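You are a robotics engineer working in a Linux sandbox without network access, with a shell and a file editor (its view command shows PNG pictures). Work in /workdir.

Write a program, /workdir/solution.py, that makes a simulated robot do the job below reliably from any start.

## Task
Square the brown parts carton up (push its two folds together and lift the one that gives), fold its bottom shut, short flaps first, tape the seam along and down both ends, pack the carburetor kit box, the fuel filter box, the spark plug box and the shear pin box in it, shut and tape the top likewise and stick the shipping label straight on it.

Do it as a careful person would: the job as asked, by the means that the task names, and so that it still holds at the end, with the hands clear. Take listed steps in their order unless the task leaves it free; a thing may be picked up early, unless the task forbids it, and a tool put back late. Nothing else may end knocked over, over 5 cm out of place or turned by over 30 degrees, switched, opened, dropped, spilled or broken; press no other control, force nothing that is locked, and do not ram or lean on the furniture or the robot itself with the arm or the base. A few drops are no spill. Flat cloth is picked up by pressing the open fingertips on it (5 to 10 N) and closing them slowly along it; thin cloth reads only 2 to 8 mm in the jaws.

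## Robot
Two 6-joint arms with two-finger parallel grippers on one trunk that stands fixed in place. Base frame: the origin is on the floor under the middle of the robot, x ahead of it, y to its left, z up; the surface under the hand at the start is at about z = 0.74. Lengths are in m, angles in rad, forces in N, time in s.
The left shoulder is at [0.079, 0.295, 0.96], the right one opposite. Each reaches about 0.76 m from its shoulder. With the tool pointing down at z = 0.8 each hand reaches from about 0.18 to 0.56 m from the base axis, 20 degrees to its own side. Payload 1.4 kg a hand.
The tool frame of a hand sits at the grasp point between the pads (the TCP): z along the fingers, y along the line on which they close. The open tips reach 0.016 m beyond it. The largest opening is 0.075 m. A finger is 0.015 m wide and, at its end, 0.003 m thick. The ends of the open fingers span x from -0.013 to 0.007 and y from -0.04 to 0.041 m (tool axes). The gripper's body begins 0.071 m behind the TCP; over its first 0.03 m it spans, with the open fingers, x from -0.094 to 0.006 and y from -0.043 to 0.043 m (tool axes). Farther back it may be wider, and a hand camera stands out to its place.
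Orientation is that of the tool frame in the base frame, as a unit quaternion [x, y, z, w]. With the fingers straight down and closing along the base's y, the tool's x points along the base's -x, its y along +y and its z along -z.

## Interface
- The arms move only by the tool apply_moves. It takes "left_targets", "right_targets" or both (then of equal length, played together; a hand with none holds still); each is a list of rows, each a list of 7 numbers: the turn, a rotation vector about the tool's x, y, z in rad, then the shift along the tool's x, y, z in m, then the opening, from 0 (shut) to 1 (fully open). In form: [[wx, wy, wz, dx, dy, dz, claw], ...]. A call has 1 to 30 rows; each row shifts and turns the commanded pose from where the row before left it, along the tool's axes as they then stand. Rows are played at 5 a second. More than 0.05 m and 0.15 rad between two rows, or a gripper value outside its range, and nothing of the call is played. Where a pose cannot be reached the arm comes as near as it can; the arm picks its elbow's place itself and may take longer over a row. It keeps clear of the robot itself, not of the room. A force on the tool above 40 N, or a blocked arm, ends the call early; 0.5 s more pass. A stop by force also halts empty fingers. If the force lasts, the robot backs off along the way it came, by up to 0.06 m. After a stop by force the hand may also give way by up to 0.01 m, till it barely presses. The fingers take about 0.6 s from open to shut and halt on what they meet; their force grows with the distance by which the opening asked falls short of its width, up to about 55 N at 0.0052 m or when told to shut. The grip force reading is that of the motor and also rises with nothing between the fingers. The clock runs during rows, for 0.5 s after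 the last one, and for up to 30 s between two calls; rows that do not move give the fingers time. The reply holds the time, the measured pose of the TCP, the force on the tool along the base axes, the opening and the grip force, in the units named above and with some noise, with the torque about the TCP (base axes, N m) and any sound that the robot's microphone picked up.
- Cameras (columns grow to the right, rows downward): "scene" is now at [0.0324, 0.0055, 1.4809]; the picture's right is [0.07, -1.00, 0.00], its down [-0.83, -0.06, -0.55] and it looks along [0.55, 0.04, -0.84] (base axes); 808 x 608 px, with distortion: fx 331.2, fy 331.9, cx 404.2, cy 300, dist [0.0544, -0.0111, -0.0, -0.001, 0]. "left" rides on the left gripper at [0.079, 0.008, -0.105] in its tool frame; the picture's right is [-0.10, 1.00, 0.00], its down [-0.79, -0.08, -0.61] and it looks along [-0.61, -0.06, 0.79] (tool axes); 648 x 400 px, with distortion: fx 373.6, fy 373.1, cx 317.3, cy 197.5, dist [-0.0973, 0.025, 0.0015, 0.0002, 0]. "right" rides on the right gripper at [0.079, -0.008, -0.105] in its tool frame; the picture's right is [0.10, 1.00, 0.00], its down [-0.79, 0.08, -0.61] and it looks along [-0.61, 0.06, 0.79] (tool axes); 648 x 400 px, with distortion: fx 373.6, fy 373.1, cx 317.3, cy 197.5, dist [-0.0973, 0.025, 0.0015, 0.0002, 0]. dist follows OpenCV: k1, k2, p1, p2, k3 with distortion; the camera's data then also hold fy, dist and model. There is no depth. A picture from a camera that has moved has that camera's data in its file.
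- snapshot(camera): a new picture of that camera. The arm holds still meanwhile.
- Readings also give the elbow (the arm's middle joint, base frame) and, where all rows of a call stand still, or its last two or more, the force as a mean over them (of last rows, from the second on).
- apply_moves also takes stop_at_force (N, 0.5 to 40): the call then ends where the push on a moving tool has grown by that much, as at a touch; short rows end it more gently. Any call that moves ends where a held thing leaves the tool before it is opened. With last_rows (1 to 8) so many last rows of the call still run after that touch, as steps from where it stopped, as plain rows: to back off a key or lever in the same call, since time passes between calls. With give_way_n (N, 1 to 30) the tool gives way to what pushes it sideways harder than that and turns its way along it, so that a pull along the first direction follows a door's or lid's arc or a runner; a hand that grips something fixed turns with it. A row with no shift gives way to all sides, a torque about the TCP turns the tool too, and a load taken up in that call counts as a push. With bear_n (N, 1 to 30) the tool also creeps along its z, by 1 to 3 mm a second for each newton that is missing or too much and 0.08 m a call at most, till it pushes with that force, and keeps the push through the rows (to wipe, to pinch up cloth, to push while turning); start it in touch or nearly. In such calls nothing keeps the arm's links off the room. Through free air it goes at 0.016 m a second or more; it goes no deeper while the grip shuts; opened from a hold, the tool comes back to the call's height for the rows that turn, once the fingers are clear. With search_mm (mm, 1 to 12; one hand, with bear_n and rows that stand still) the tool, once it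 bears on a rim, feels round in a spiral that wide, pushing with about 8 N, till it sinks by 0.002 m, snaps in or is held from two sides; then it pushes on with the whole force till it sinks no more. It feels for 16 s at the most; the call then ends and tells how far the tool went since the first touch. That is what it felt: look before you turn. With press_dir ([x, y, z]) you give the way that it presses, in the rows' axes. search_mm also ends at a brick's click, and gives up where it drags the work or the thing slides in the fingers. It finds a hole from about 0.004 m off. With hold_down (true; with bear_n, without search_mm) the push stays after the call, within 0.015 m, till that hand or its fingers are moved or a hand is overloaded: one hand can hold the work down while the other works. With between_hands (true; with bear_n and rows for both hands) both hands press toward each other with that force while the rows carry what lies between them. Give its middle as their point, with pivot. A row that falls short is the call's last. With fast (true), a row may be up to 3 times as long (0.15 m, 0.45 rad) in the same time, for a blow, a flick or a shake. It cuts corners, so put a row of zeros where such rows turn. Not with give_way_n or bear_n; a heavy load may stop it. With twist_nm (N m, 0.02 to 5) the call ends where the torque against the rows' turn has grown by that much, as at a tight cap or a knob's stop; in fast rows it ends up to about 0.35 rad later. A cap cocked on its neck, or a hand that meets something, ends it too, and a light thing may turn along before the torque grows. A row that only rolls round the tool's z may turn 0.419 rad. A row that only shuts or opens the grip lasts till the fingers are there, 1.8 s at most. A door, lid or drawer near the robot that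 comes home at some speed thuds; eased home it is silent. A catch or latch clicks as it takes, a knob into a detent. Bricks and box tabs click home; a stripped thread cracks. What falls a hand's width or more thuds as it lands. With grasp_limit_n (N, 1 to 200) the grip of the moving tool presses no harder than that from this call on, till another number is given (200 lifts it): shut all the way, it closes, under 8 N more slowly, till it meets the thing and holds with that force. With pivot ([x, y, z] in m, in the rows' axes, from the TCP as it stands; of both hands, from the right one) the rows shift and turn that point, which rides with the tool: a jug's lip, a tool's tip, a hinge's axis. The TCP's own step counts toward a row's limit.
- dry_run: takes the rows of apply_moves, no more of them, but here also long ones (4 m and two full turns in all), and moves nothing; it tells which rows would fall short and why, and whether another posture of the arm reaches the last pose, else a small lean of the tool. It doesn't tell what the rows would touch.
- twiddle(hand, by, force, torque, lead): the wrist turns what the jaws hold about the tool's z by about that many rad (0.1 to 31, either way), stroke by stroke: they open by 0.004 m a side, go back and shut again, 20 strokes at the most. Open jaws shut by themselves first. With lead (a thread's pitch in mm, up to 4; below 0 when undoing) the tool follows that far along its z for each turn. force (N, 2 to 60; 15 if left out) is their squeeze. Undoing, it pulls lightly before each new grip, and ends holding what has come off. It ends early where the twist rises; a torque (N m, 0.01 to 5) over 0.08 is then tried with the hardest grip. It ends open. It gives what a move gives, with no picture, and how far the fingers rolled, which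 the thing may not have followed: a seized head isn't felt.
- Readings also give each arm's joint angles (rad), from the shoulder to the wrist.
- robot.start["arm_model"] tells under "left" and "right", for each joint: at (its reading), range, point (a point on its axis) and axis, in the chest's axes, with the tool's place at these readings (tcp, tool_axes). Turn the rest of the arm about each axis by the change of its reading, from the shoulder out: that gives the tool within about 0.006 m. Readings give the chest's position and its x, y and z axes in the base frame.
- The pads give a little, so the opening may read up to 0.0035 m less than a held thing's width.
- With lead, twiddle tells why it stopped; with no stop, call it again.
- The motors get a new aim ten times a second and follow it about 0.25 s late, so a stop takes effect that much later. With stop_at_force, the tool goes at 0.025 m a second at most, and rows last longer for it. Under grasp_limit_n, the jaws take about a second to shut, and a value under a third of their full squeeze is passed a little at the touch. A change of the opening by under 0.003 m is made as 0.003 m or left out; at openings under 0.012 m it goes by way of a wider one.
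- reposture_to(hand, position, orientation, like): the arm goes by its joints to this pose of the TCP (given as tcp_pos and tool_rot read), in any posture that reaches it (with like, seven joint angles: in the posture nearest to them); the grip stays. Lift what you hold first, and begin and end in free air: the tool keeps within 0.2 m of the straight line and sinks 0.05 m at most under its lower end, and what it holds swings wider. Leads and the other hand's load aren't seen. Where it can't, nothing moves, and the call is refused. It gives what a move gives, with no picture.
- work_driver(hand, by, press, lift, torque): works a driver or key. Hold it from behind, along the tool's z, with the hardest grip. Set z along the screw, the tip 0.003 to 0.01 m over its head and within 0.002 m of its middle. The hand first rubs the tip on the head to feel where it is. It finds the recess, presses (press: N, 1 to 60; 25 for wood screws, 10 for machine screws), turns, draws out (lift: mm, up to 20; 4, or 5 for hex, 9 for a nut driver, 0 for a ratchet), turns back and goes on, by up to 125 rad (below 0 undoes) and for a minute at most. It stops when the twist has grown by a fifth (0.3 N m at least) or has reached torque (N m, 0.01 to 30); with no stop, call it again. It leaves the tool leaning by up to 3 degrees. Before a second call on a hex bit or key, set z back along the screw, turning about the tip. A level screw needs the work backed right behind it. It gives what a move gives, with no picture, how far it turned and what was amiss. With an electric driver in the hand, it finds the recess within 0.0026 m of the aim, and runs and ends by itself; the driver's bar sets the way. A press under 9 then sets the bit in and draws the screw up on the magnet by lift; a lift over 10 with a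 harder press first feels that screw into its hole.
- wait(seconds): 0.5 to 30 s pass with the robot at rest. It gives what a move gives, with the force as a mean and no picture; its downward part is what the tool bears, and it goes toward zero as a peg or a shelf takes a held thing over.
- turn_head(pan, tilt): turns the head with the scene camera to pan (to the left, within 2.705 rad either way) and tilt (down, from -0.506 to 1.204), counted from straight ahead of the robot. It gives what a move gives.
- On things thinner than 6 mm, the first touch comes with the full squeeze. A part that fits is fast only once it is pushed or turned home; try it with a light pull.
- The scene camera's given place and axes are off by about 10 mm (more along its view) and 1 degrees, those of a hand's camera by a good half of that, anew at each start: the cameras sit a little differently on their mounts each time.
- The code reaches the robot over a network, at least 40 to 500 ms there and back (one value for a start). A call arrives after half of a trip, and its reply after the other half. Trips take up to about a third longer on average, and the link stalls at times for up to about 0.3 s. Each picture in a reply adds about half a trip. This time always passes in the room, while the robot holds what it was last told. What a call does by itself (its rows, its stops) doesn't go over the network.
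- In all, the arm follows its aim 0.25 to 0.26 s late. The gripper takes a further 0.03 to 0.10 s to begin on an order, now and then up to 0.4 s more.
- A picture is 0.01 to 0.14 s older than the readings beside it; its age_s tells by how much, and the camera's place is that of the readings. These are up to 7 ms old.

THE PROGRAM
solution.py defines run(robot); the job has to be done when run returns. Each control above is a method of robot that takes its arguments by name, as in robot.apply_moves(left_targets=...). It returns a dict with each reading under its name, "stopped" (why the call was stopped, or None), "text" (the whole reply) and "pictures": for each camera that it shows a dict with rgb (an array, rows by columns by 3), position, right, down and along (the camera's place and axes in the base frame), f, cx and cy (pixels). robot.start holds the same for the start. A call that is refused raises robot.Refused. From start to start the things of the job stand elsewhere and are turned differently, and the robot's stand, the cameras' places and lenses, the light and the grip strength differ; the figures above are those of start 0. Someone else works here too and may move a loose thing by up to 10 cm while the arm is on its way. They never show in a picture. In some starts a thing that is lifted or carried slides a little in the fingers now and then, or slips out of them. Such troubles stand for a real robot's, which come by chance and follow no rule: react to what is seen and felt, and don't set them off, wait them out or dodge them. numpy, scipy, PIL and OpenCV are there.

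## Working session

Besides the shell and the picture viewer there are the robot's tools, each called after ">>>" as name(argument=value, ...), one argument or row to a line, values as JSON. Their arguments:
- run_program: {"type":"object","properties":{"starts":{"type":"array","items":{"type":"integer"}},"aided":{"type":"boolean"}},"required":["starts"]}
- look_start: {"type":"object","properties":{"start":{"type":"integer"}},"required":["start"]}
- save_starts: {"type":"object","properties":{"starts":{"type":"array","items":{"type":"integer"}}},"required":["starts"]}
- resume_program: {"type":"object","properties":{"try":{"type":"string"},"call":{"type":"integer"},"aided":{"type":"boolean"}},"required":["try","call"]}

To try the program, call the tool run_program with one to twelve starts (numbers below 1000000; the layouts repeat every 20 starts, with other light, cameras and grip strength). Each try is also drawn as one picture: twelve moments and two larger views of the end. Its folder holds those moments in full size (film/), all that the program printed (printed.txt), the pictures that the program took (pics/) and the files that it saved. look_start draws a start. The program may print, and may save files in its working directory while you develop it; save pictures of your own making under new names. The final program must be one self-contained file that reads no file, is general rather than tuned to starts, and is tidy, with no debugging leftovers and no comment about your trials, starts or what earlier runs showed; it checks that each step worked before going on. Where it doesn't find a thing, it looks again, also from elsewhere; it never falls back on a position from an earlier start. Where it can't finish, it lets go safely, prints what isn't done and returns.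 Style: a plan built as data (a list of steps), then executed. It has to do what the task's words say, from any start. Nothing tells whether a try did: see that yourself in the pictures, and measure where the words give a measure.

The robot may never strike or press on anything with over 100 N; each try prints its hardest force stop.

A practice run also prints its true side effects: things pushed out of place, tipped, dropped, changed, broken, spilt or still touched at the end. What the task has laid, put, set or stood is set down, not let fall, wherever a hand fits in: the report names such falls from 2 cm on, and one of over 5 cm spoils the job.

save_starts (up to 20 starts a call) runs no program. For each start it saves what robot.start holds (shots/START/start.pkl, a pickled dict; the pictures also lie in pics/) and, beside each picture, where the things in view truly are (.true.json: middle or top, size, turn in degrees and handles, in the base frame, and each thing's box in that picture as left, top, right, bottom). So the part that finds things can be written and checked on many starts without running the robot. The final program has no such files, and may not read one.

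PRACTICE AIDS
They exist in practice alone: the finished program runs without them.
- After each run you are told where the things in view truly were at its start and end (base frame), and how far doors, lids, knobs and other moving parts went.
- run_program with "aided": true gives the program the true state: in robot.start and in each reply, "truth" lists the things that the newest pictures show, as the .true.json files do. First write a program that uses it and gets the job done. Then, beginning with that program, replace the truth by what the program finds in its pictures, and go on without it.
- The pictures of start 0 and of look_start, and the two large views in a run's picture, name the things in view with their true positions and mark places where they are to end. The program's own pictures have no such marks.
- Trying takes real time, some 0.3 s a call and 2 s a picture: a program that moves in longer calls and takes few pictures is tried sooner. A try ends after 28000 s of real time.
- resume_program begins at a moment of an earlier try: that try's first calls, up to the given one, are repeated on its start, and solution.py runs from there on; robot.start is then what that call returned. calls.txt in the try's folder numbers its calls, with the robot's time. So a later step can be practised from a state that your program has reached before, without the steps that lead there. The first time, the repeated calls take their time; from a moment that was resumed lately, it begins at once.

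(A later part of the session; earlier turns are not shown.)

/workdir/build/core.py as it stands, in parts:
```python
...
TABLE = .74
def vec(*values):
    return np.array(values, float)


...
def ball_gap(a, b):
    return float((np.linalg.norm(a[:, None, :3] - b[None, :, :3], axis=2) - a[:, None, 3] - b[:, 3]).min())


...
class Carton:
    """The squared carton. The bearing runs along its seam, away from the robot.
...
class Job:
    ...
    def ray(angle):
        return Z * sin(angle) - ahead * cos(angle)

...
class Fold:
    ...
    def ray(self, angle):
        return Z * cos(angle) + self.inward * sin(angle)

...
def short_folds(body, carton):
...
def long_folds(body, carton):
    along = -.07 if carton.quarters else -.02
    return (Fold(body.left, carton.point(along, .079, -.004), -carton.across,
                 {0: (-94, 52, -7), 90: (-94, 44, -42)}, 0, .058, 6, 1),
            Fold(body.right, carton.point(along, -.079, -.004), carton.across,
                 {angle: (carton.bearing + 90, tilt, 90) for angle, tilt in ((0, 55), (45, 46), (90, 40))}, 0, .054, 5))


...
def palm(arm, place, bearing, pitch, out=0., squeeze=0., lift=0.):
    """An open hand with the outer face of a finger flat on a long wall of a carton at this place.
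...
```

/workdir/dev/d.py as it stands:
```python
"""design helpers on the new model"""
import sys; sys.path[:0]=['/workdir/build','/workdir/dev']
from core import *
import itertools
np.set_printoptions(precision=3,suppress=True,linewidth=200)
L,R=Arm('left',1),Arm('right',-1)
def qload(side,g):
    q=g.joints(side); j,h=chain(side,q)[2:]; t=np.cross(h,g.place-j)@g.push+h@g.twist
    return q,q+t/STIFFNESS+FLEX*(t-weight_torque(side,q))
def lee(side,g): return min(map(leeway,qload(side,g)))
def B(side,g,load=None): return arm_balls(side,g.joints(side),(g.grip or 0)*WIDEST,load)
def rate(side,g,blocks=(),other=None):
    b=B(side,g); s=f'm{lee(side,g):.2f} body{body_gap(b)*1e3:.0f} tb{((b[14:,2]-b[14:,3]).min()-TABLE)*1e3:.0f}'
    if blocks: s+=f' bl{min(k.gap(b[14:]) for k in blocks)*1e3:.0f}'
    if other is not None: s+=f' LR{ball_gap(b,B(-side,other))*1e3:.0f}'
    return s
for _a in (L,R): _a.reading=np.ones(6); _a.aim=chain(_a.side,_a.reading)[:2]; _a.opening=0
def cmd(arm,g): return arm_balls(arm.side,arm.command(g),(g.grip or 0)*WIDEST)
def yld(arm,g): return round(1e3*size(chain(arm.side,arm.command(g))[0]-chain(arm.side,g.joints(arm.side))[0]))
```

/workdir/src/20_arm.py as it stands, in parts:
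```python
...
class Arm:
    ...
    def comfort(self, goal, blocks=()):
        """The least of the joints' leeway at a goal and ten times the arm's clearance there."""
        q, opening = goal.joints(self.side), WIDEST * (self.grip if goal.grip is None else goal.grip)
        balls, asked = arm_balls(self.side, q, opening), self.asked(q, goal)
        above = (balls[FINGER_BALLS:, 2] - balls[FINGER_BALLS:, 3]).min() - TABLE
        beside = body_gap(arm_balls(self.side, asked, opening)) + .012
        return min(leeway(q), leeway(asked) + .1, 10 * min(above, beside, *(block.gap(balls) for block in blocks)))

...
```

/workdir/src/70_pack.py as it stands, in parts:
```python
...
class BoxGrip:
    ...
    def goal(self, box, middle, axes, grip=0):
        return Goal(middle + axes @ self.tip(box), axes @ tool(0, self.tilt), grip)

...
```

```bash
cd /workdir && cat src/20_arm.py src/40_body.py; cat /tmp/c1.py; cat /tmp/br3.py
```

```text
# ---------------------------------------------------------------------------------------------
# The arms
# ---------------------------------------------------------------------------------------------

LOW = vec(-2.583, -1.536, .3, -1.536, .035, -2.059)
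HIGH = vec(3.019, 2.059, 3.054, 1.536, 3.107, 2.059)
SPARE = vec(.1, .1, .25, .1, .1, .1)    # of the joints' ranges, on the way through free air
STIFFNESS = vec(80, 80, 80, 10, 10, 10)      # N m / rad, of the motors
FLEX = vec(.001, .0012, .0003, .013, .009, .013)   # rad / N m, behind the motors
MOST_YIELD = .088       # a hand that stays much farther behind its command counts as blocked
FLANGE = np.array([[0., 0, 1], [0, 1, 0], [-1, 0, 0]])
WIDEST = .075
TIP = vec(0, 0, .016)
FINGER_BALLS = 14
BASE_PLATE = Block(vec(0, 0, .835), np.eye(3), vec(.16, .44, .015))


def chain(side, q):
    """The TCP, the tool's axes, and a point on and the axis of each joint (side 1 is left)."""
    axes = (-side * Z, Y, Y, Y, side * Z, -side * X)
    zeros = (0, 0, math.pi / 2, 0, math.pi / 2, 0)
    links = ((.02, 0, 0), (0, 0, .264), (.245, 0, .06), (.074, 0, 0), (0, 0, 0), (.1663, 0, -.044))
    point, turn, points, hinges = vec(.06, side * .3, .96), np.eye(3), [], []
    for angle, axis, zero, link in zip(q, axes, zeros, links):
        points.append(point)
        hinges.append(turn @ axis)
        turn = turn @ from_rotvec(axis * (angle - zero))
        point = point + turn @ link
    return point, turn @ FLANGE, np.array(points), np.array(hinges)


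def solve_joints(side, point, turn):
    """The joints for a pose, regardless of their ranges. Beyond its reach the arm is stretched."""
    wrist = point - turn @ vec(.044, 0, .1663) - vec(.06, side * .3, .96)
    swing = math.atan2(wrist[1], wrist[0])
    hand = from_rotvec(-swing * Z) @ turn @ FLANGE.T
    sway, pitch = math.asin(np.clip(hand[1, 0], -1, 1)), math.atan2(-hand[2, 0], hand[0, 0])
    rest = from_rotvec(-sway * Z) @ from_rotvec(-pitch * Y) @ hand
    out = math.hypot(wrist[0], wrist[1]) - .02 - .074 * math.cos(pitch)
    up = wrist[2] + .074 * math.sin(pitch)
    upper, fore = .264, math.hypot(.245, .06)
    span = (out ** 2 + up ** 2 - upper ** 2 - fore ** 2) / (2 * upper * fore)
    bend = math.acos(np.clip(span, -1, 1))
    shoulder = math.atan2(out, up) - math.atan2(fore * math.sin(bend), upper + fore * math.cos(bend))
    elbow = bend + math.atan2(.06, .245)
    nod = nearest(pitch - shoulder - elbow + math.pi / 2, 0, 2 * math.pi)
    return vec(-side * swing, shoulder, elbow - max(0, span - 1), nod, math.pi / 2 + side * sway,
               -side * math.atan2(rest[2, 1], rest[1, 1]))


def leeway(q):
    """How far the joints are from the ends of their ranges."""
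    return float(min((q - LOW).min(), (HIGH - q).min()))


def weight_torque(side, q):
    """What the arm's own weight exerts on each joint."""
    point, turn, joints, hinges = chain(side, q)
    masses = ((1., (joints[1] + joints[2]) / 2), (.9, (joints[2] + joints[3]) / 2),
              (.4, (joints[3] + joints[4]) / 2), (.35, joints[4]), (.55, point - turn @ vec(.04, 0, .09)))
    torque = np.zeros(6)
    for n, (mass, middle) in enumerate(masses, 2):
        torque[:n] += (np.cross(middle - joints[:n], -9.81 * mass * Z) * hinges[:n]).sum(1)
    return torque


def hand_balls(opening):
    """Balls that fill a hand, in the tool frame; those of the fingers come first."""
    finger = ((0, .003, .009, .007), (-.008, .005, -.006, .011), (-.004, .007, -.026, .011),
              (-.026, .008, -.026, .014), (-.008, .011, -.05, .015), (-.04, .011, -.048, .016),
              (-.076, .012, -.055, .017))
    balls = [(x, s * (opening / 2 + y), z, r) for x, y, z, r in finger for s in (-1, 1)]
    balls += [(x, y, -.086, .024) for x in (-.072, -.016) for y in (-.022, .022)]
    balls += [(-.044, 0, -.115, .032), (-.044, 0, -.155, .032), (.02, 0, -.108, .011),
              (.055, 0, -.12, .011), (.088, 0, -.12, .019)]
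    return np.array(balls)


def arm_balls(side, q, opening, load=None):
    """Balls that fill an arm and its load. The last seven are the upper arm."""
    point, turn, joints, hinges = chain(side, q)
    hand = np.r_[hand_balls(opening), load.balls] if load else hand_balls(opening)
    motor = side * hinges[4]
    crook = joints[2] - np.cross(hinges[2], unit(joints[3] - joints[2])) * .055
    return np.r_[np.c_[point + hand[:, :3] @ turn.T, hand[:, 3]],
                 ball_row(joints[4], joints[4] + motor * .055, .032, 3),
                 ball_row(joints[3], joints[4] + motor * .04, .032, 3),
                 ball_row(joints[3], crook, .036, 8), ball_row(joints[2], joints[1], .042, 7)]


def body_gap(balls):
    """How much nearer an arm may come to the robot's base plate, the arms' feet and the head's mast."""
    lower = balls[:-7]
    feet = np.c_[lower[:, 0] - .06, np.abs(lower[:, 1]) - .3, np.maximum(lower[:, 2] - .96, 0)]
    return min(BASE_PLATE.gap(lower) - .011, (np.linalg.norm(feet, axis=1) - lower[:, 3]).min() - .068,
               (np.hypot(balls[:, 0] + .04, balls[:, 1]) - balls[:, 3]).min() - .036)


@dataclass
class Load:
    """What a hand holds, in the tool frame: balls that fill it, its weight and where that acts."""
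    balls: np.ndarray
    weight: float = 0.
    balance: np.ndarray = field(default_factory=TIP.copy)


@dataclass
class Goal:
    """The tool's point `at` is to rest at `place` and exert `push` there, bearing its load or not."""
    place: np.ndarray
    turn: np.ndarray
    grip: float = None
    push: np.ndarray = field(default_factory=NOTHING.copy)
    at: np.ndarray = field(default_factory=TIP.copy)
    bearing_load: bool = True

    def joints(self, side):
        return solve_joints(side, self.place - self.turn @ self.at, self.turn)

    def shifted(self, step, **changes):
        return replace(self, place=self.place + step, **changes)


class Arm:
    """One arm: its readings, its commanded pose, and how both differ from where it truly is."""

    def __init__(self, name, side):
        self.name, self.side = name, side
        self.offset, self.flex = np.zeros(6), FLEX.copy()
        self.reading = self.opening = self.aim = None
        self.grip = 1.
        self.aim_known = True
        self.load = None
        self.put_back = None   # a function that sets down what the hand holds

    def read(self, reply):
        self.reading = np.delete(reply[self.name + '_joint angles'], 2)
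        self.opening = reply[self.name + '_opening']

    def relax(self, reply):
        """Take the measured pose as the commanded one, as the robot does at a stop."""
        self.aim = (np.array(reply[self.name + '_tcp_pos']),
                    Rotation.from_quat(reply[self.name + '_tool_rot']).as_matrix())

    def aim_joints(self):
        return solve_joints(self.side, *self.aim)

    def torque(self):
        return STIFFNESS * (self.aim_joints() - self.reading)

    def joints(self):
        return self.reading + self.offset + self.flex * (weight_torque(self.side, self.reading) - self.torque())

    def turn(self):
        return chain(self.side, self.joints())[1]

    def point(self, at=TIP):
        point, turn = chain(self.side, self.joints())[:2]
        return point + turn @ at

    def here(self, at=TIP, **changes):
        return Goal(self.point(at), self.turn(), at=at, **changes)

    def balls(self, q=None):
        return arm_balls(self.side, self.joints() if q is None else q, self.opening, self.load)

    def comfort(self, goal, blocks=()):
        """The least of the joints' leeway at a goal and ten times the arm's clearance there."""
        q, opening = goal.joints(self.side), WIDEST * (self.grip if goal.grip is None else goal.grip)
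        balls, asked = arm_balls(self.side, q, opening), self.asked(q, goal)
        above = (balls[FINGER_BALLS:, 2] - balls[FINGER_BALLS:, 3]).min() - TABLE
        beside = body_gap(arm_balls(self.side, asked, opening)) + .012
        return min(leeway(q), leeway(asked) + .1, 10 * min(above, beside, *(block.gap(balls) for block in blocks)))

    def ease(self, goal, wanted=.2):
        """The goal, with the hand leaned outward as far as it takes to give the joints some leeway."""
        if leeway(goal.joints(self.side)) >= wanted:
            return goal
        outward = tool(heading(goal.place - vec(.06, self.side * .3, 0)), 70)[:, 2]
        axis = unit(np.cross(goal.turn[:, 2], outward))
        leaned = [replace(goal, turn=spin(axis, angle) @ goal.turn) for angle in range(0, 42, 2)]
        return max(leaned, key=lambda each: min(wanted, leeway(each.joints(self.side))))

    def asked(self, q, goal=None):
        """The joints to ask for, so that the soft arm rests at q with its load and exerts a goal's force."""
        point, turn, joints, hinges = chain(self.side, q)
        torque = np.cross(hinges, goal.place - joints) @ goal.push if goal else np.zeros(6)
        if self.load and (not goal or goal.bearing_load):
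            torque += np.cross(hinges, point + turn @ self.load.balance - joints) @ Z * self.load.weight
        if torque.any():
            torque = torque / max(1, size(chain(self.side, q + torque / STIFFNESS)[0] - point) / MOST_YIELD)
        return q - self.offset - self.flex * (weight_torque(self.side, q) - torque) + torque / STIFFNESS

    def command(self, goal):
        """The joints to ask for a goal, within what the robot allows."""
        q = self.ease(goal, .04).joints(self.side)
        if leeway(q) < -.15:
            raise Trouble(f'the {self.name} hand cannot reach there')
        q = self.asked(q, goal)
        if goal.push.any() and size(goal.place - self.point(goal.at)) < .025:
            lead = size(chain(self.side, q)[0] - chain(self.side, self.reading)[0])
            q = self.reading + (q - self.reading) / max(1, lead / (MOST_YIELD + .004))
        return np.clip(q, LOW + .005, HIGH - .005)


# ---------------------------------------------------------------------------------------------
# Moving and looking
# ---------------------------------------------------------------------------------------------

class Body:
    """The robot, commanded in true places."""

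    def __init__(self, robot):
        self.robot = robot
        self.left, self.right = self.arms = Arm('left', 1), Arm('right', -1)
        self.errors = {side: Calibration.USUAL[part] for side, part in Calibration.PART.items()}
        self.heard = ''
        for arm in self.arms:
            arm.read(robot.start)
            arm.relax(robot.start)

    def call(self, name, **arguments):
        try:
            reply = getattr(self.robot, name)(**arguments)
        except self.robot.Refused as refusal:
            raise Trouble(f'the robot refused a move ({refusal})') from refusal
        if 'left_tcp_pos' in reply:
            for arm in self.arms:
                arm.read(reply)
        self.heard += ''.join(line for line in reply['text'].splitlines() if 'heard' in line)
        return reply

    def other(self, arm):
        return self.right if arm is self.left else self.left

    def wait(self, seconds):
        self.call('wait', seconds=seconds)

    def calibrate(self, errors):
        self.errors = errors
        for arm in self.arms:
            arm.offset, arm.flex = errors[arm.side][6:12], errors[arm.side][12:18]

    def look(self, arm=None):
        """A picture from the head, or from a hand."""
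        camera = arm.name if arm else 'scene'
        view = View(self.call('snapshot', camera=camera)['pictures'][camera], arm)
        view.place, view.axes = view.pose(self.errors[view.side])
        view.robot = np.concatenate([each.balls()[:FINGER_BALLS if each is arm else None] for each in self.arms])
        return view

    def play(self, tracks, **options):
        """Send {arm: [(TCP, axes, grip), ...]} as rows."""
        count = max(map(len, tracks.values()))
        tracks = {arm: [(*arm.aim, arm.grip), *track, *track[-1:] * (count - len(track))] for arm, track in tracks.items()}
        for start in range(0, count, 30):
            parts = {arm: track[start:start + 31] for arm, track in tracks.items()}
            reply = self.call('apply_moves', **options, **{arm.name + '_targets': as_rows(part) for arm, part in parts.items()})
            shortfalls = re.findall(r'(left|right) hand out of reach.*row (\d+).*short by ([\d.]+) m', reply['text'])
            for arm, part in parts.items():
                row = min((int(row) for _, row, _ in shortfalls), default=len(part) - 1)
                (old_point, old_turn, _), (point, turn, arm.grip) = part[row - 1:row + 1]
                short = sum(float(short) for name, _, short in shortfalls if name == arm.name)
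                share = max(0, 1 - short / max(1e-6, size(point - old_point)))
                arm.aim = old_point + (point - old_point) * share, blend(old_turn, turn, share)
                if reply['stopped']:
                    arm.relax(reply)
                if reply['stopped'] or shortfalls:
                    arm.aim_known = False
            if reply['stopped']:
                raise Trouble(f'a move ended early ({reply["stopped"]})')
            if shortfalls and any(size(track[-1][0] - arm.aim[0]) > .015 for arm, track in tracks.items()):
                raise Trouble(f'the {shortfalls[0][0]} hand falls short of its goal')
            if shortfalls:
                break

    def reset_aim(self, arm):
        """In free air, give a hand its commanded pose anew, as it is only roughly known after a stop."""
        if not arm.aim_known:
            self.call('reposture_to', hand=arm.name, position=arm.aim[0].tolist(),
                      orientation=Rotation.from_matrix(arm.aim[1]).as_quat().tolist(),
                      like=np.insert(arm.aim_joints(), 2, 0).tolist())
            arm.aim_known = True

    def move(self, goals, step=.03, swing=.12, **options):
        """Take the hands along straight lines through {arm: [goal, ...]}, in step with each other."""
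        tracks = {arm: [(*arm.aim, arm.grip)] for arm in goals}
        for k in range(max(map(len, goals.values()))):
            ends, rows = {}, 1
            for arm, track in tracks.items():
                goal = goals[arm][min(k, len(goals[arm]) - 1)]
                point, turn = chain(arm.side, arm.command(goal))[:2]
                ends[arm] = point, turn, track[-1][2] if goal.grip is None else goal.grip
                rows = max(rows, math.ceil(size(point - track[-1][0]) / step),
                           math.ceil(size(to_rotvec(track[-1][1].T @ turn)) / swing))
            for arm, (point, turn, grip) in ends.items():
                old_point, old_turn, _ = tracks[arm][-1]
                tracks[arm] += [(old_point + (point - old_point) * share, blend(old_turn, turn, share), grip)
                                for share in np.arange(1, rows + 1) / rows]
        self.play({arm: track[1:] for arm, track in tracks.items()}, **options)

    def go(self, arm, *goals, **options):
        self.move({arm: list(goals)}, **options)

    def set_grip(self, arm, grip, **options):
        self.play({arm: [(*arm.aim, grip)] * 3}, **options)

    def release(self, arm, grip):
        arm.load = arm.put_back = None
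        self.set_grip(arm, grip)

    def travel(self, arm, goal, blocks=(), step=.04):
        """Take a hand through free air to a goal, by its joints and clear of everything."""
        end = arm.command(arm.ease(goal))
        grip = arm.grip if goal.grip is None else goal.grip
        route = find_route(arm, arm.aim_joints(), end, self.other(arm).balls(), blocks)
        track = []
        for a, b in zip(route, route[1:]):
            for rows in range(1, 200):
                poses = [chain(arm.side, q)[:2] for q in np.linspace(a, b, rows + 1)]
                if all(size(p[0] - q[0]) < step and np.trace(p[1].T @ q[1]) > 1 + 2 * math.cos(3.5 * step)
                       for p, q in zip(poses, poses[1:])):
                    break
            track += [(*pose, grip) for pose in poses[1:]]
        self.play({arm: track})

    def creep(self, arm, *goals):
        """Go from goal to goal and make up for the joints' friction; returns what that adds."""
        trim = NOTHING
        for goal in goals:
            self.go(arm, goal.shifted(trim), step=.01)
            miss = goal.place - arm.point(goal.at)
            trim = (trim + .5 * miss).clip(-.012, .012)
            note('miss', miss)  #DEV
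        return trim


def as_rows(track):
    return [[*map(float, to_rotvec(old_turn.T @ turn)), *map(float, (point - old_point) @ old_turn), float(grip)]
            for (old_point, old_turn, _), (point, turn, grip) in zip(track, track[1:])]


def clearance(balls, other, blocks):
    """How far an arm is from the table, the robot, the other arm and the blocks."""
    return min((balls[:, 2] - balls[:, 3]).min() - TABLE, body_gap(balls) + .015, ball_gap(balls, other) - .015,
               *(block.gap(balls) for block in blocks), 1)


def find_route(arm, start, end, other, blocks):
    """Joints to ask for, from start to end, so that the arm keeps clear, or as clear as at the two ends."""
    def room(q):
        return clearance(arm.balls(2 * q - arm.asked(q)), other, blocks)

    ends = [(q, room(q)) for q in (start, end)]

    def shortfall(route):
        worst = 0
        for a, b in zip(route, route[1:]):
            for q in np.linspace(a, b, 3 + int(np.abs(b - a).max() / .08))[1:]:
                needed = min(.03, *(gap + .08 * max(0, np.abs(q - near).max() - .1) - .003 for near, gap in ends))
                worst = max(worst, needed - room(q))
                if worst > best[0]:
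                    return worst
        return worst

    def lifted(q, rise):
        point, turn = chain(arm.side, q)[:2]
        return np.clip(solve_joints(arm.side, point + Z * rise, turn), LOW + SPARE, HIGH - SPARE)

    routes = [[start, end]]
    for rise in (.05, .1, .16, .23):
        routes += [[start, lifted((start + end) / 2, rise), end], [start, lifted(start, rise), end],
                   [start, lifted(end, rise), end], [start, lifted(start, rise), lifted(end, rise), end]]
    chance = np.random.default_rng(0)
    for _ in range(60):
        via = np.clip(lifted((start + end) / 2, .12) + chance.normal(0, .35, 6), LOW + SPARE, HIGH - SPARE)
        routes.append([start, lifted(start, .07), via, lifted(end, .07), end])
    best = (.02, None)
    for route in routes:
        best = min(best, (shortfall(route), route), key=lambda pair: pair[0])
        if best[0] <= 0:
            break
    if best[1] is None:
        raise Trouble(f'the {arm.name} hand finds no free way')
    return best[1]


from d import *
class Bd: left=L; right=R; arms=(L,R)
for q in (0,2):
  for x,y,b in ((.41,-.04,-33),(.41,-.04,-29),(.41,-.04,-23),(.41,.02,-21),(.39,-.055,-23),(.43,-.025,-23)):
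    c=Carton(vec(x,y,TABLE),b,np.full(4,90.),q)
    out=[]
    for f in short_folds(Bd,c): out.append(min(f.arm.comfort(f.goal(a,7*f.ray(a+90))) for a in (0,25,45,90,120,140)))
    for f in long_folds(Bd,c): out.append(min(f.arm.comfort(f.goal(a,7*f.ray(a+90))) for a in (0,25,45,90)))
    f=short_folds(Bd,c); g=min(ball_gap(cmd(L,f[0].goal(a,7*f[0].ray(a+90))),cmd(R,f[1].goal(a,7*f[1].ray(a+90)))) for a in (45,90,120,140))
    print(q,x,y,b,np.round(out,2),round(g*1e3), round(min(a.comfort(palm(a,vec(x,y,.85 if q==0 else .82),b,16,o,7)) for a in (L,R) for o in (0,.045)),2))
from d import *
nh=len(hand_balls(0)); R.load=TAPING_GRIP.load(); R.opening=.022
leaf=upright(vec(.77,0),0,.3,1.4,.4)
def guns(c):
    class J: body=B; carton=c
    run=Taping(J); out=[]
    for p in ((-.092,.013,46,0,6),(-run.WALL,-.018,48,7),(-run.WALL,-.053,48,7),(-run.WALL,-.053,24,5)):
        g=run.goal(*p); out.append((p[3],arm_balls(-1,g.joints(-1),.022,R.load),arm_balls(-1,R.command(g),.022)))
    return out
def gaps(c,G,goal):
    a=b=h=1
    l=B(1,goal)
    for f,r,rc in G:
        lg=replace(goal,push=goal.push-c.along*f*.7); ld=r[nh:nh+14]
        a=min(a,ball_gap(l[-15:-7],ld[:5])-.055); b=min(b,ball_gap(l[-7:],ld[:5])-.005)
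        h=min(h,ball_gap(l[:-15],r),ball_gap(cmd(L,lg),rc))
    return a,b,h,L.comfort(replace(goal,push=goal.push-5*c.along),[leaf])
def rc(c):
    class J: body=B; carton=c
    run=Taping(J); W=run.WALL
    return [round(R.comfort(run.goal(*p)),2) for p in ((W+.035,.05,5),(W+.03,-.041,2),(W,-.045,2,-8),(W,.01,7,-4),(.07,.013,13,-1,7),(-.04,.013,18,-1,7),(-.065,.013,28,-1,7),(-.085,.013,40,-1,7),(-.095,.013,48,0,6),(-W,-.018,48,7),(-W,-.053,48,7),(-W,-.053,24,5),(-W-.03,-.045,30),(-W-.035,.06,22))]

for q in (0,2):
  for x,y,b in ((.41,-.04,-33),(.41,-.04,-29),(.41,-.04,-23),(.41,.02,-30),(.41,.02,-26),(.41,.02,-22),(.41,.02,-18),(.43,.02,-26),(.43,.02,-22),(.41,.04,-22)):
    c=Carton(vec(x,y,TABLE),b,np.full(4,90.),q); g=gaps(c,guns(c),Goal(c.point(.045,.022,0),tool(c.bearing-42,29,-30),0,-9*Z))
    print(q,x,y,b,(np.array(g[:3])*1e3).round(),round(g[3],2),*rc(c))
```

```bash
cd /workdir && cat > /tmp/c2.py <<'E'
from d import *
class Bd: left=L; right=R; arms=(L,R)
for q in (0,2):
  for x,y,b in ((.41,-.04,-29),(.41,-.04,-26),(.41,-.04,-20),(.41,.02,-26),(.41,.02,-21),(.41,.02,-15),(.39,-.055,-20),(.43,-.025,-20),(.43,.035,-15)):
    c=Carton(vec(x,y,TABLE),b,np.full(4,90.),q)
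    out=[]
    for f in short_folds(Bd,c): out.append(min(f.arm.comfort(f.goal(a,7*f.ray(a+90))) for a in (0,25,45,90,120,140)))
    for f in long_folds(Bd,c): out.append(min(f.arm.comfort(f.goal(a,7*f.ray(a+90))) for a in (0,25,45,90)))
    f=short_folds(Bd,c); g=min(ball_gap(cmd(L,f[0].goal(a,7*f[0].ray(a+90))),cmd(R,f[1].goal(a,7*f[1].ray(a+90)))) for a in (45,90,120,140))
    print(q,x,y,b,np.round(out,2),round(g*1e3), round(min(a.comfort(palm(a,vec(x,y,.85 if q==0 else .82),b,16,o,7)) for a in (L,R) for o in (0,.045)),2))
E
dev/py /tmp/c2.py; cat src/70_pack.py; grep -n "poses\[" src/*.py
```

```text
0 0.41 -0.04 -29 [0.58 0.13 0.57 0.74] 60 0.61
0 0.41 -0.04 -26 [0.57 0.12 0.58 0.79] 57 0.64
0 0.41 -0.04 -20 [0.53 0.11 0.6  0.72] 50 0.7
0 0.41 0.02 -26 [0.61 0.12 0.41 0.8 ] 57 0.75
0 0.41 0.02 -21 [0.59 0.09 0.42 0.85] 52 0.79
0 0.41 0.02 -15 [0.56 0.06 0.44 0.76] 46 0.85
0 0.39 -0.055 -20 [0.51 0.2  0.69 0.7 ] 50 0.6
0 0.43 -0.025 -20 [ 0.55 -0.12  0.5   0.74] 50 0.8
0 0.43 0.035 -15 [ 0.57 -0.21  0.34  0.78] 46 0.96
2 0.41 -0.04 -29 [0.18 0.4  0.66 0.4 ] 60 0.58
2 0.41 -0.04 -26 [0.15 0.39 0.66 0.44] 57 0.6
2 0.41 -0.04 -20 [0.09 0.39 0.67 0.54] 50 0.66
2 0.41 0.02 -26 [0.15 0.42 0.62 0.49] 57 0.67
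2 0.41 0.02 -21 [0.1  0.41 0.62 0.55] 52 0.73
2 0.41 0.02 -15 [0.07 0.4  0.63 0.65] 46 0.81
2 0.39 -0.055 -20 [0.02 0.46 0.7  0.47] 50 0.53
2 0.43 -0.025 -20 [0.21 0.29 0.65 0.62] 50 0.76
2 0.43 0.035 -15 [0.17 0.17 0.62 0.74] 46 0.93
# ---------------------------------------------------------------------------------------------
# The boxes
# ---------------------------------------------------------------------------------------------

@dataclass
class BoxGrip:
    """A grip across a box: the fingertips' distance from its middle, the hand's tilt and its depth."""
    along: float
    tilt: float
    depth: float = .013

    def tip(self, box):
        return vec(self.along, 0, box.measures[2] / 2 - self.depth)

    def goal(self, box, middle, axes, grip=0):
        return Goal(middle + axes @ self.tip(box), axes @ tool(0, self.tilt), grip)

    def lying(self, box, rise=0., grip=0):
        return self.goal(box, box.block().middle + Z * rise, spin(Z, box.bearing), grip)

    def backed(self, box, distance):
        """The open hand on its way in along its own axis, which keeps the box in its camera's view."""
        goal = self.lying(box, 0, 1)
        return goal.shifted(-goal.turn[:, 2] * distance)

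    def load(self, box):
        length, width, height = box.measures
        balls = np.concatenate([ball_row(vec(height - length, side, 0) / 2, vec(length - height, side, 0) / 2,
                                         height / 2, 4) for side in (height - width, width - height)])
        return Load(np.c_[(balls[:, :3] - self.tip(box)) @ tool(0, self.tilt) + TIP, balls[:, 3]])


@dataclass
class Slot:
    """A box's place on the carton's floor: its middle along the seam, and its inner side across."""
    along: float
    across: float
    hold: BoxGrip
    lean: float


# The hand only fits into the middle of the carton, so it holds each box by an end, and leans.
SLOTS = [Slot(-.046, .010, BoxGrip(.038, 3), 14), Slot(-.050, -.014, BoxGrip(.030, 3), -11),
         Slot(.048, -.010, BoxGrip(-.034, 12), -14), Slot(.050, .013, BoxGrip(-.025, 16), 12)]


ANY_GRIPS = [BoxGrip(along, tilt, .018) for along in (0, -.025, .025) for tilt in (0, 10, 20, 30, 40, 45, 50)]


def work_area(job):
    """The part of the table on which the carton is handled. It gives way to the label's feeder."""
    areas = [upright(vec(.4, aside), 0, .42, .47, .01) for aside in np.arange(0, .081, .01)]
    return max(areas, key=lambda area: min(-.025, area.floor_gap(job.label.feeder())))


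def grip_ease(job, box, hold, lying):
    blocks = [block.grown(-.009) if block.half.min() > .01 else block for block in job.blocks(box)]
    goals = hold.lying(lying, 0, 1), hold.lying(lying, .04, 1), hold.backed(lying, .04)
    return min(.25, *(job.body.left.comfort(goal, blocks) for goal in goals))


def best_grip(job, box, holds):
    """The easiest of these grips on a box as it lies: its ease, the grip and the box's bearing."""
    turns = [replace(box, bearing=nearest(box.bearing + flip, 0)) for flip in (0, 180)]
    return max(((grip_ease(job, box, hold, turned), hold, turned.bearing) for hold in holds for turned in turns),
               key=lambda each: each[0] - .001 * each[1].tilt - abs(each[1].along) - 1e-4 * abs(each[2]))


def see_box(body, box, find, trust):
    """Correct a box's place by the left hand's camera, which is less sure along the box than across it."""
    body.wait(.5)
    seen, lengthwise = replace(box), level(box.bearing)
    fit = find(seen, body.look(body.left))
    shift, turn = seen.place - box.place, nearest(seen.bearing - box.bearing, 0, 180)
    note('box', shift, float(turn), fit and (round(fit.cover * 100), round(fit.seen * 100)), DEV.box_error(seen))  #DEV
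    if not fit or size(shift) > .027 or abs(turn) > 15:
        raise Trouble(f'the {box.name} is not where it was')
    box.place = box.place + shift - lengthwise * (shift @ lengthwise) * (1 - trust)
    box.bearing += turn * trust


def check_grip(arm, box):
    if abs(arm.opening - box.measures[1] + .001) > .005:
        raise Trouble(f'the {box.name} is not between the fingers')


def grip_box(job, box, hold, bearing):
    """Look at a box from close by, take it and lift it off the table."""
    body, left = job.body, job.body.left
    box.bearing = bearing
    trust = np.interp(hold.tilt, (15, 45), (1, .2))     # the more the hand tilts, the more level its camera looks
    views = [replace(hold, along=along).backed(box, .075) for along in (-.015, 0, hold.along)]
    job.travel(left, max(views, key=lambda goal: min(.2, left.comfort(goal))))
    see_box(body, box, Box.find, trust)
    body.go(left, left.ease(hold.backed(box, .055)), hold.backed(box, .035), step=.015)
    see_box(body, box, Box.refine, trust / 2)
    trim = body.creep(left, *[hold.backed(box, distance) for distance in (.032, .024, .014, .006, 0)])
    body.set_grip(left, 0, grasp_limit_n=15)
    check_grip(left, box)
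    left.load, left.put_back = hold.load(box), partial(put_box, job, box, hold, replace(box))
    body.go(left, hold.lying(box, .015).shifted(trim), left.ease(hold.lying(box, .05)), step=.012)


def put_box(job, box, hold, spot):
    """Set the held box down on the table."""
    body, left = job.body, job.body.left
    job.travel(left, hold.lying(spot, .05), box)
    trim = body.creep(left, *[hold.lying(spot, rise) for rise in (.025, .012, .004, -.003)])
    body.release(left, 1)
    box.place, box.bearing = spot.place, spot.bearing
    body.go(left, hold.lying(box, .03, 1).shifted(trim), left.ease(hold.lying(box, .08, 1)), step=.015)
    job.park(left)


def free_spot(job, box, hold):
    """A spot out of the way, from which a box is easy to pack."""
    blocks, area, packing = job.blocks(box), work_area(job), SLOTS[job.boxes.index(box)].hold
    spots = [replace(box, place=vec(x, y, TABLE), bearing=bearing) for x in np.arange(.3, .54, .03)
             for y in np.arange(.27, .52, .03) for bearing in (-30, 0, 30)]

    def merit(spot):
        room = min(.045 + spot.block().floor_gap(area), *(spot.block().floor_gap(block) for block in blocks))
        if room < .02 or job.table.inset(spot.block().corners()) < .02:
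            return -1
        return min(4 * room, grip_ease(job, box, hold, spot), grip_ease(job, box, packing, spot)) - .1 * size(
            spot.place - box.place)

    best = max(spots, key=merit)
    if merit(best) < 0:
        raise Trouble(f'there is no room for the {box.name}')
    return best


def move_box(job, box):
    job.find(box)
    _, hold, bearing = best_grip(job, box, ANY_GRIPS)
    spot = free_spot(job, box, hold)
    note('move', box.name, _, hold.along, hold.tilt, spot.place, spot.bearing)  #DEV
    grip_box(job, box, hold, bearing)
    check_grip(job.body.left, box)
    put_box(job, box, hold, spot)
    job.find(box)


def clear_work_area(job):
    """Move the boxes to the left of the work area, where the carton neither meets nor hides them."""
    edge = work_area(job).corners()[:, 1].max()
    for box in sorted(job.boxes, key=lambda box: -box.place[1]):
        if box.block().corners()[:, 1].min() < edge:
            move_box(job, box)


def spread_near_flap(job):
    """Bend the near flap outward, out of the way of the hand's camera. The right hand holds the far one."""
    body, carton = job.body, keep_in_place(job)
    left, right = body.arms
    fold = Fold(left, carton.point(-.107, 0, -.008), -carton.along, {0: (carton.bearing, 20, 0)}, 1, .048)
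    pinch = Goal(carton.point(.107, 0, .035), tool(carton.bearing + 90, 35), .8)
    job.travel(left, fold.beside(-.035, .11, 0))
    job.travel(right, pinch.shifted(Z * .08))
    body.move({left: [fold.beside(-.035, .045, 0)], right: [pinch]}, step=.015)
    body.set_grip(right, 0, grasp_limit_n=200)
    right.put_back = partial(body.release, right, pinch.grip)
    if not .0012 < right.opening < .009:
        raise Trouble('the far flap is not between the fingers')
    body.go(left, fold.goal(-5, 2 * fold.inward), step=.012)
    turn_flaps(body, [fold], 60, right.here(push=-3 * Z))
    body.wait(4)
    body.look()  #DEV
    body.move({left: [fold.goal(30), fold.beside(0, .06, 0), fold.beside(0, .11, 0)], right: [right.here()]}, step=.02)
    right.put_back()
    body.go(right, pinch.shifted(Z * .08), step=.02)
    job.park()
    if job.see_carton([-35, 0, 0, 0]).flaps[0] > -25:
        raise Trouble('the near flap does not stay out of the way')


def pack(job, number):
    """Set a box down in its slot in the carton."""
    body, left, box, slot = job.body, job.body.left, job.boxes[number], SLOTS[number]
    carton = keep_in_place(job)
    job.find(box)
    if best_grip(job, box, [slot.hold])[0] < .14:
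        move_box(job, box)
    _, hold, bearing = best_grip(job, box, [slot.hold])
    grip_box(job, box, hold, bearing)
    _, width, height = box.measures
    side = math.copysign(1, slot.across)

    def held(rise, grip=0):
        free = np.clip((rise - .045) / .05, 0, 1)
        axes = spin(Z, carton.bearing) @ spin(X, slot.lean * (1 - free))
        edge = carton.point(slot.along * (1 - .2 * free), slot.across * (1 - free) - side * width / 2 * free, 0)
        middle = at_height(edge, TABLE + 2 * Carton.BOARD + rise) + axes @ vec(0, side * width, height) / 2
        return left.ease(hold.goal(box, middle, axes, grip), .1)

    job.travel(left, held(.24), box)
    check_grip(left, box)
    body.go(left, *[held(rise) for rise in (.19, .16, .13, .1)], step=.02)
    trim = body.creep(left, *[held(rise) for rise in (.075, .055, .04, .025, .01, -.002)])
    body.look(left)  #DEV
    note('down', left.point() - held(0).place, DEV.box_in_hand(left, box))  #DEV
    loose = (width + .008) / WIDEST
    body.release(left, loose)
    box.packed = True
    body.go(left, held(.02, loose).shifted(trim), *[held(rise, loose) for rise in (.045, .07, .1, .13)], step=.015)
    body.look(left)  #DEV
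    body.go(left, *[held(rise, loose) for rise in (.16, .19, .23)])
    job.park(left)
    job.see_carton()
    note('packed', DEV.packed(job))  #DEV


src/40_body.py:117:                       for p, q in zip(poses, poses[1:])):
src/40_body.py:119:            track += [(*pose, grip) for pose in poses[1:]]
src/62_square.py:217:    carton = Carton(*job.poses['working'], np.zeros(4))
src/66_tape.py:65:    blocks = job.blocks(job.gun) + [upright(job.poses['working'][0], 0, .3, .36, .01)]
src/68_turn.py:50:    (place, bearing), carton = job.poses[purpose], job.see_carton()
src/68_turn.py:60:    (place, bearing), carton = job.poses[purpose], job.see_carton()
src/68_turn.py:79:    (place, bearing), carton = job.poses['turning'], keep_in_place(job, 'turning', .045, (-12, 12))
```

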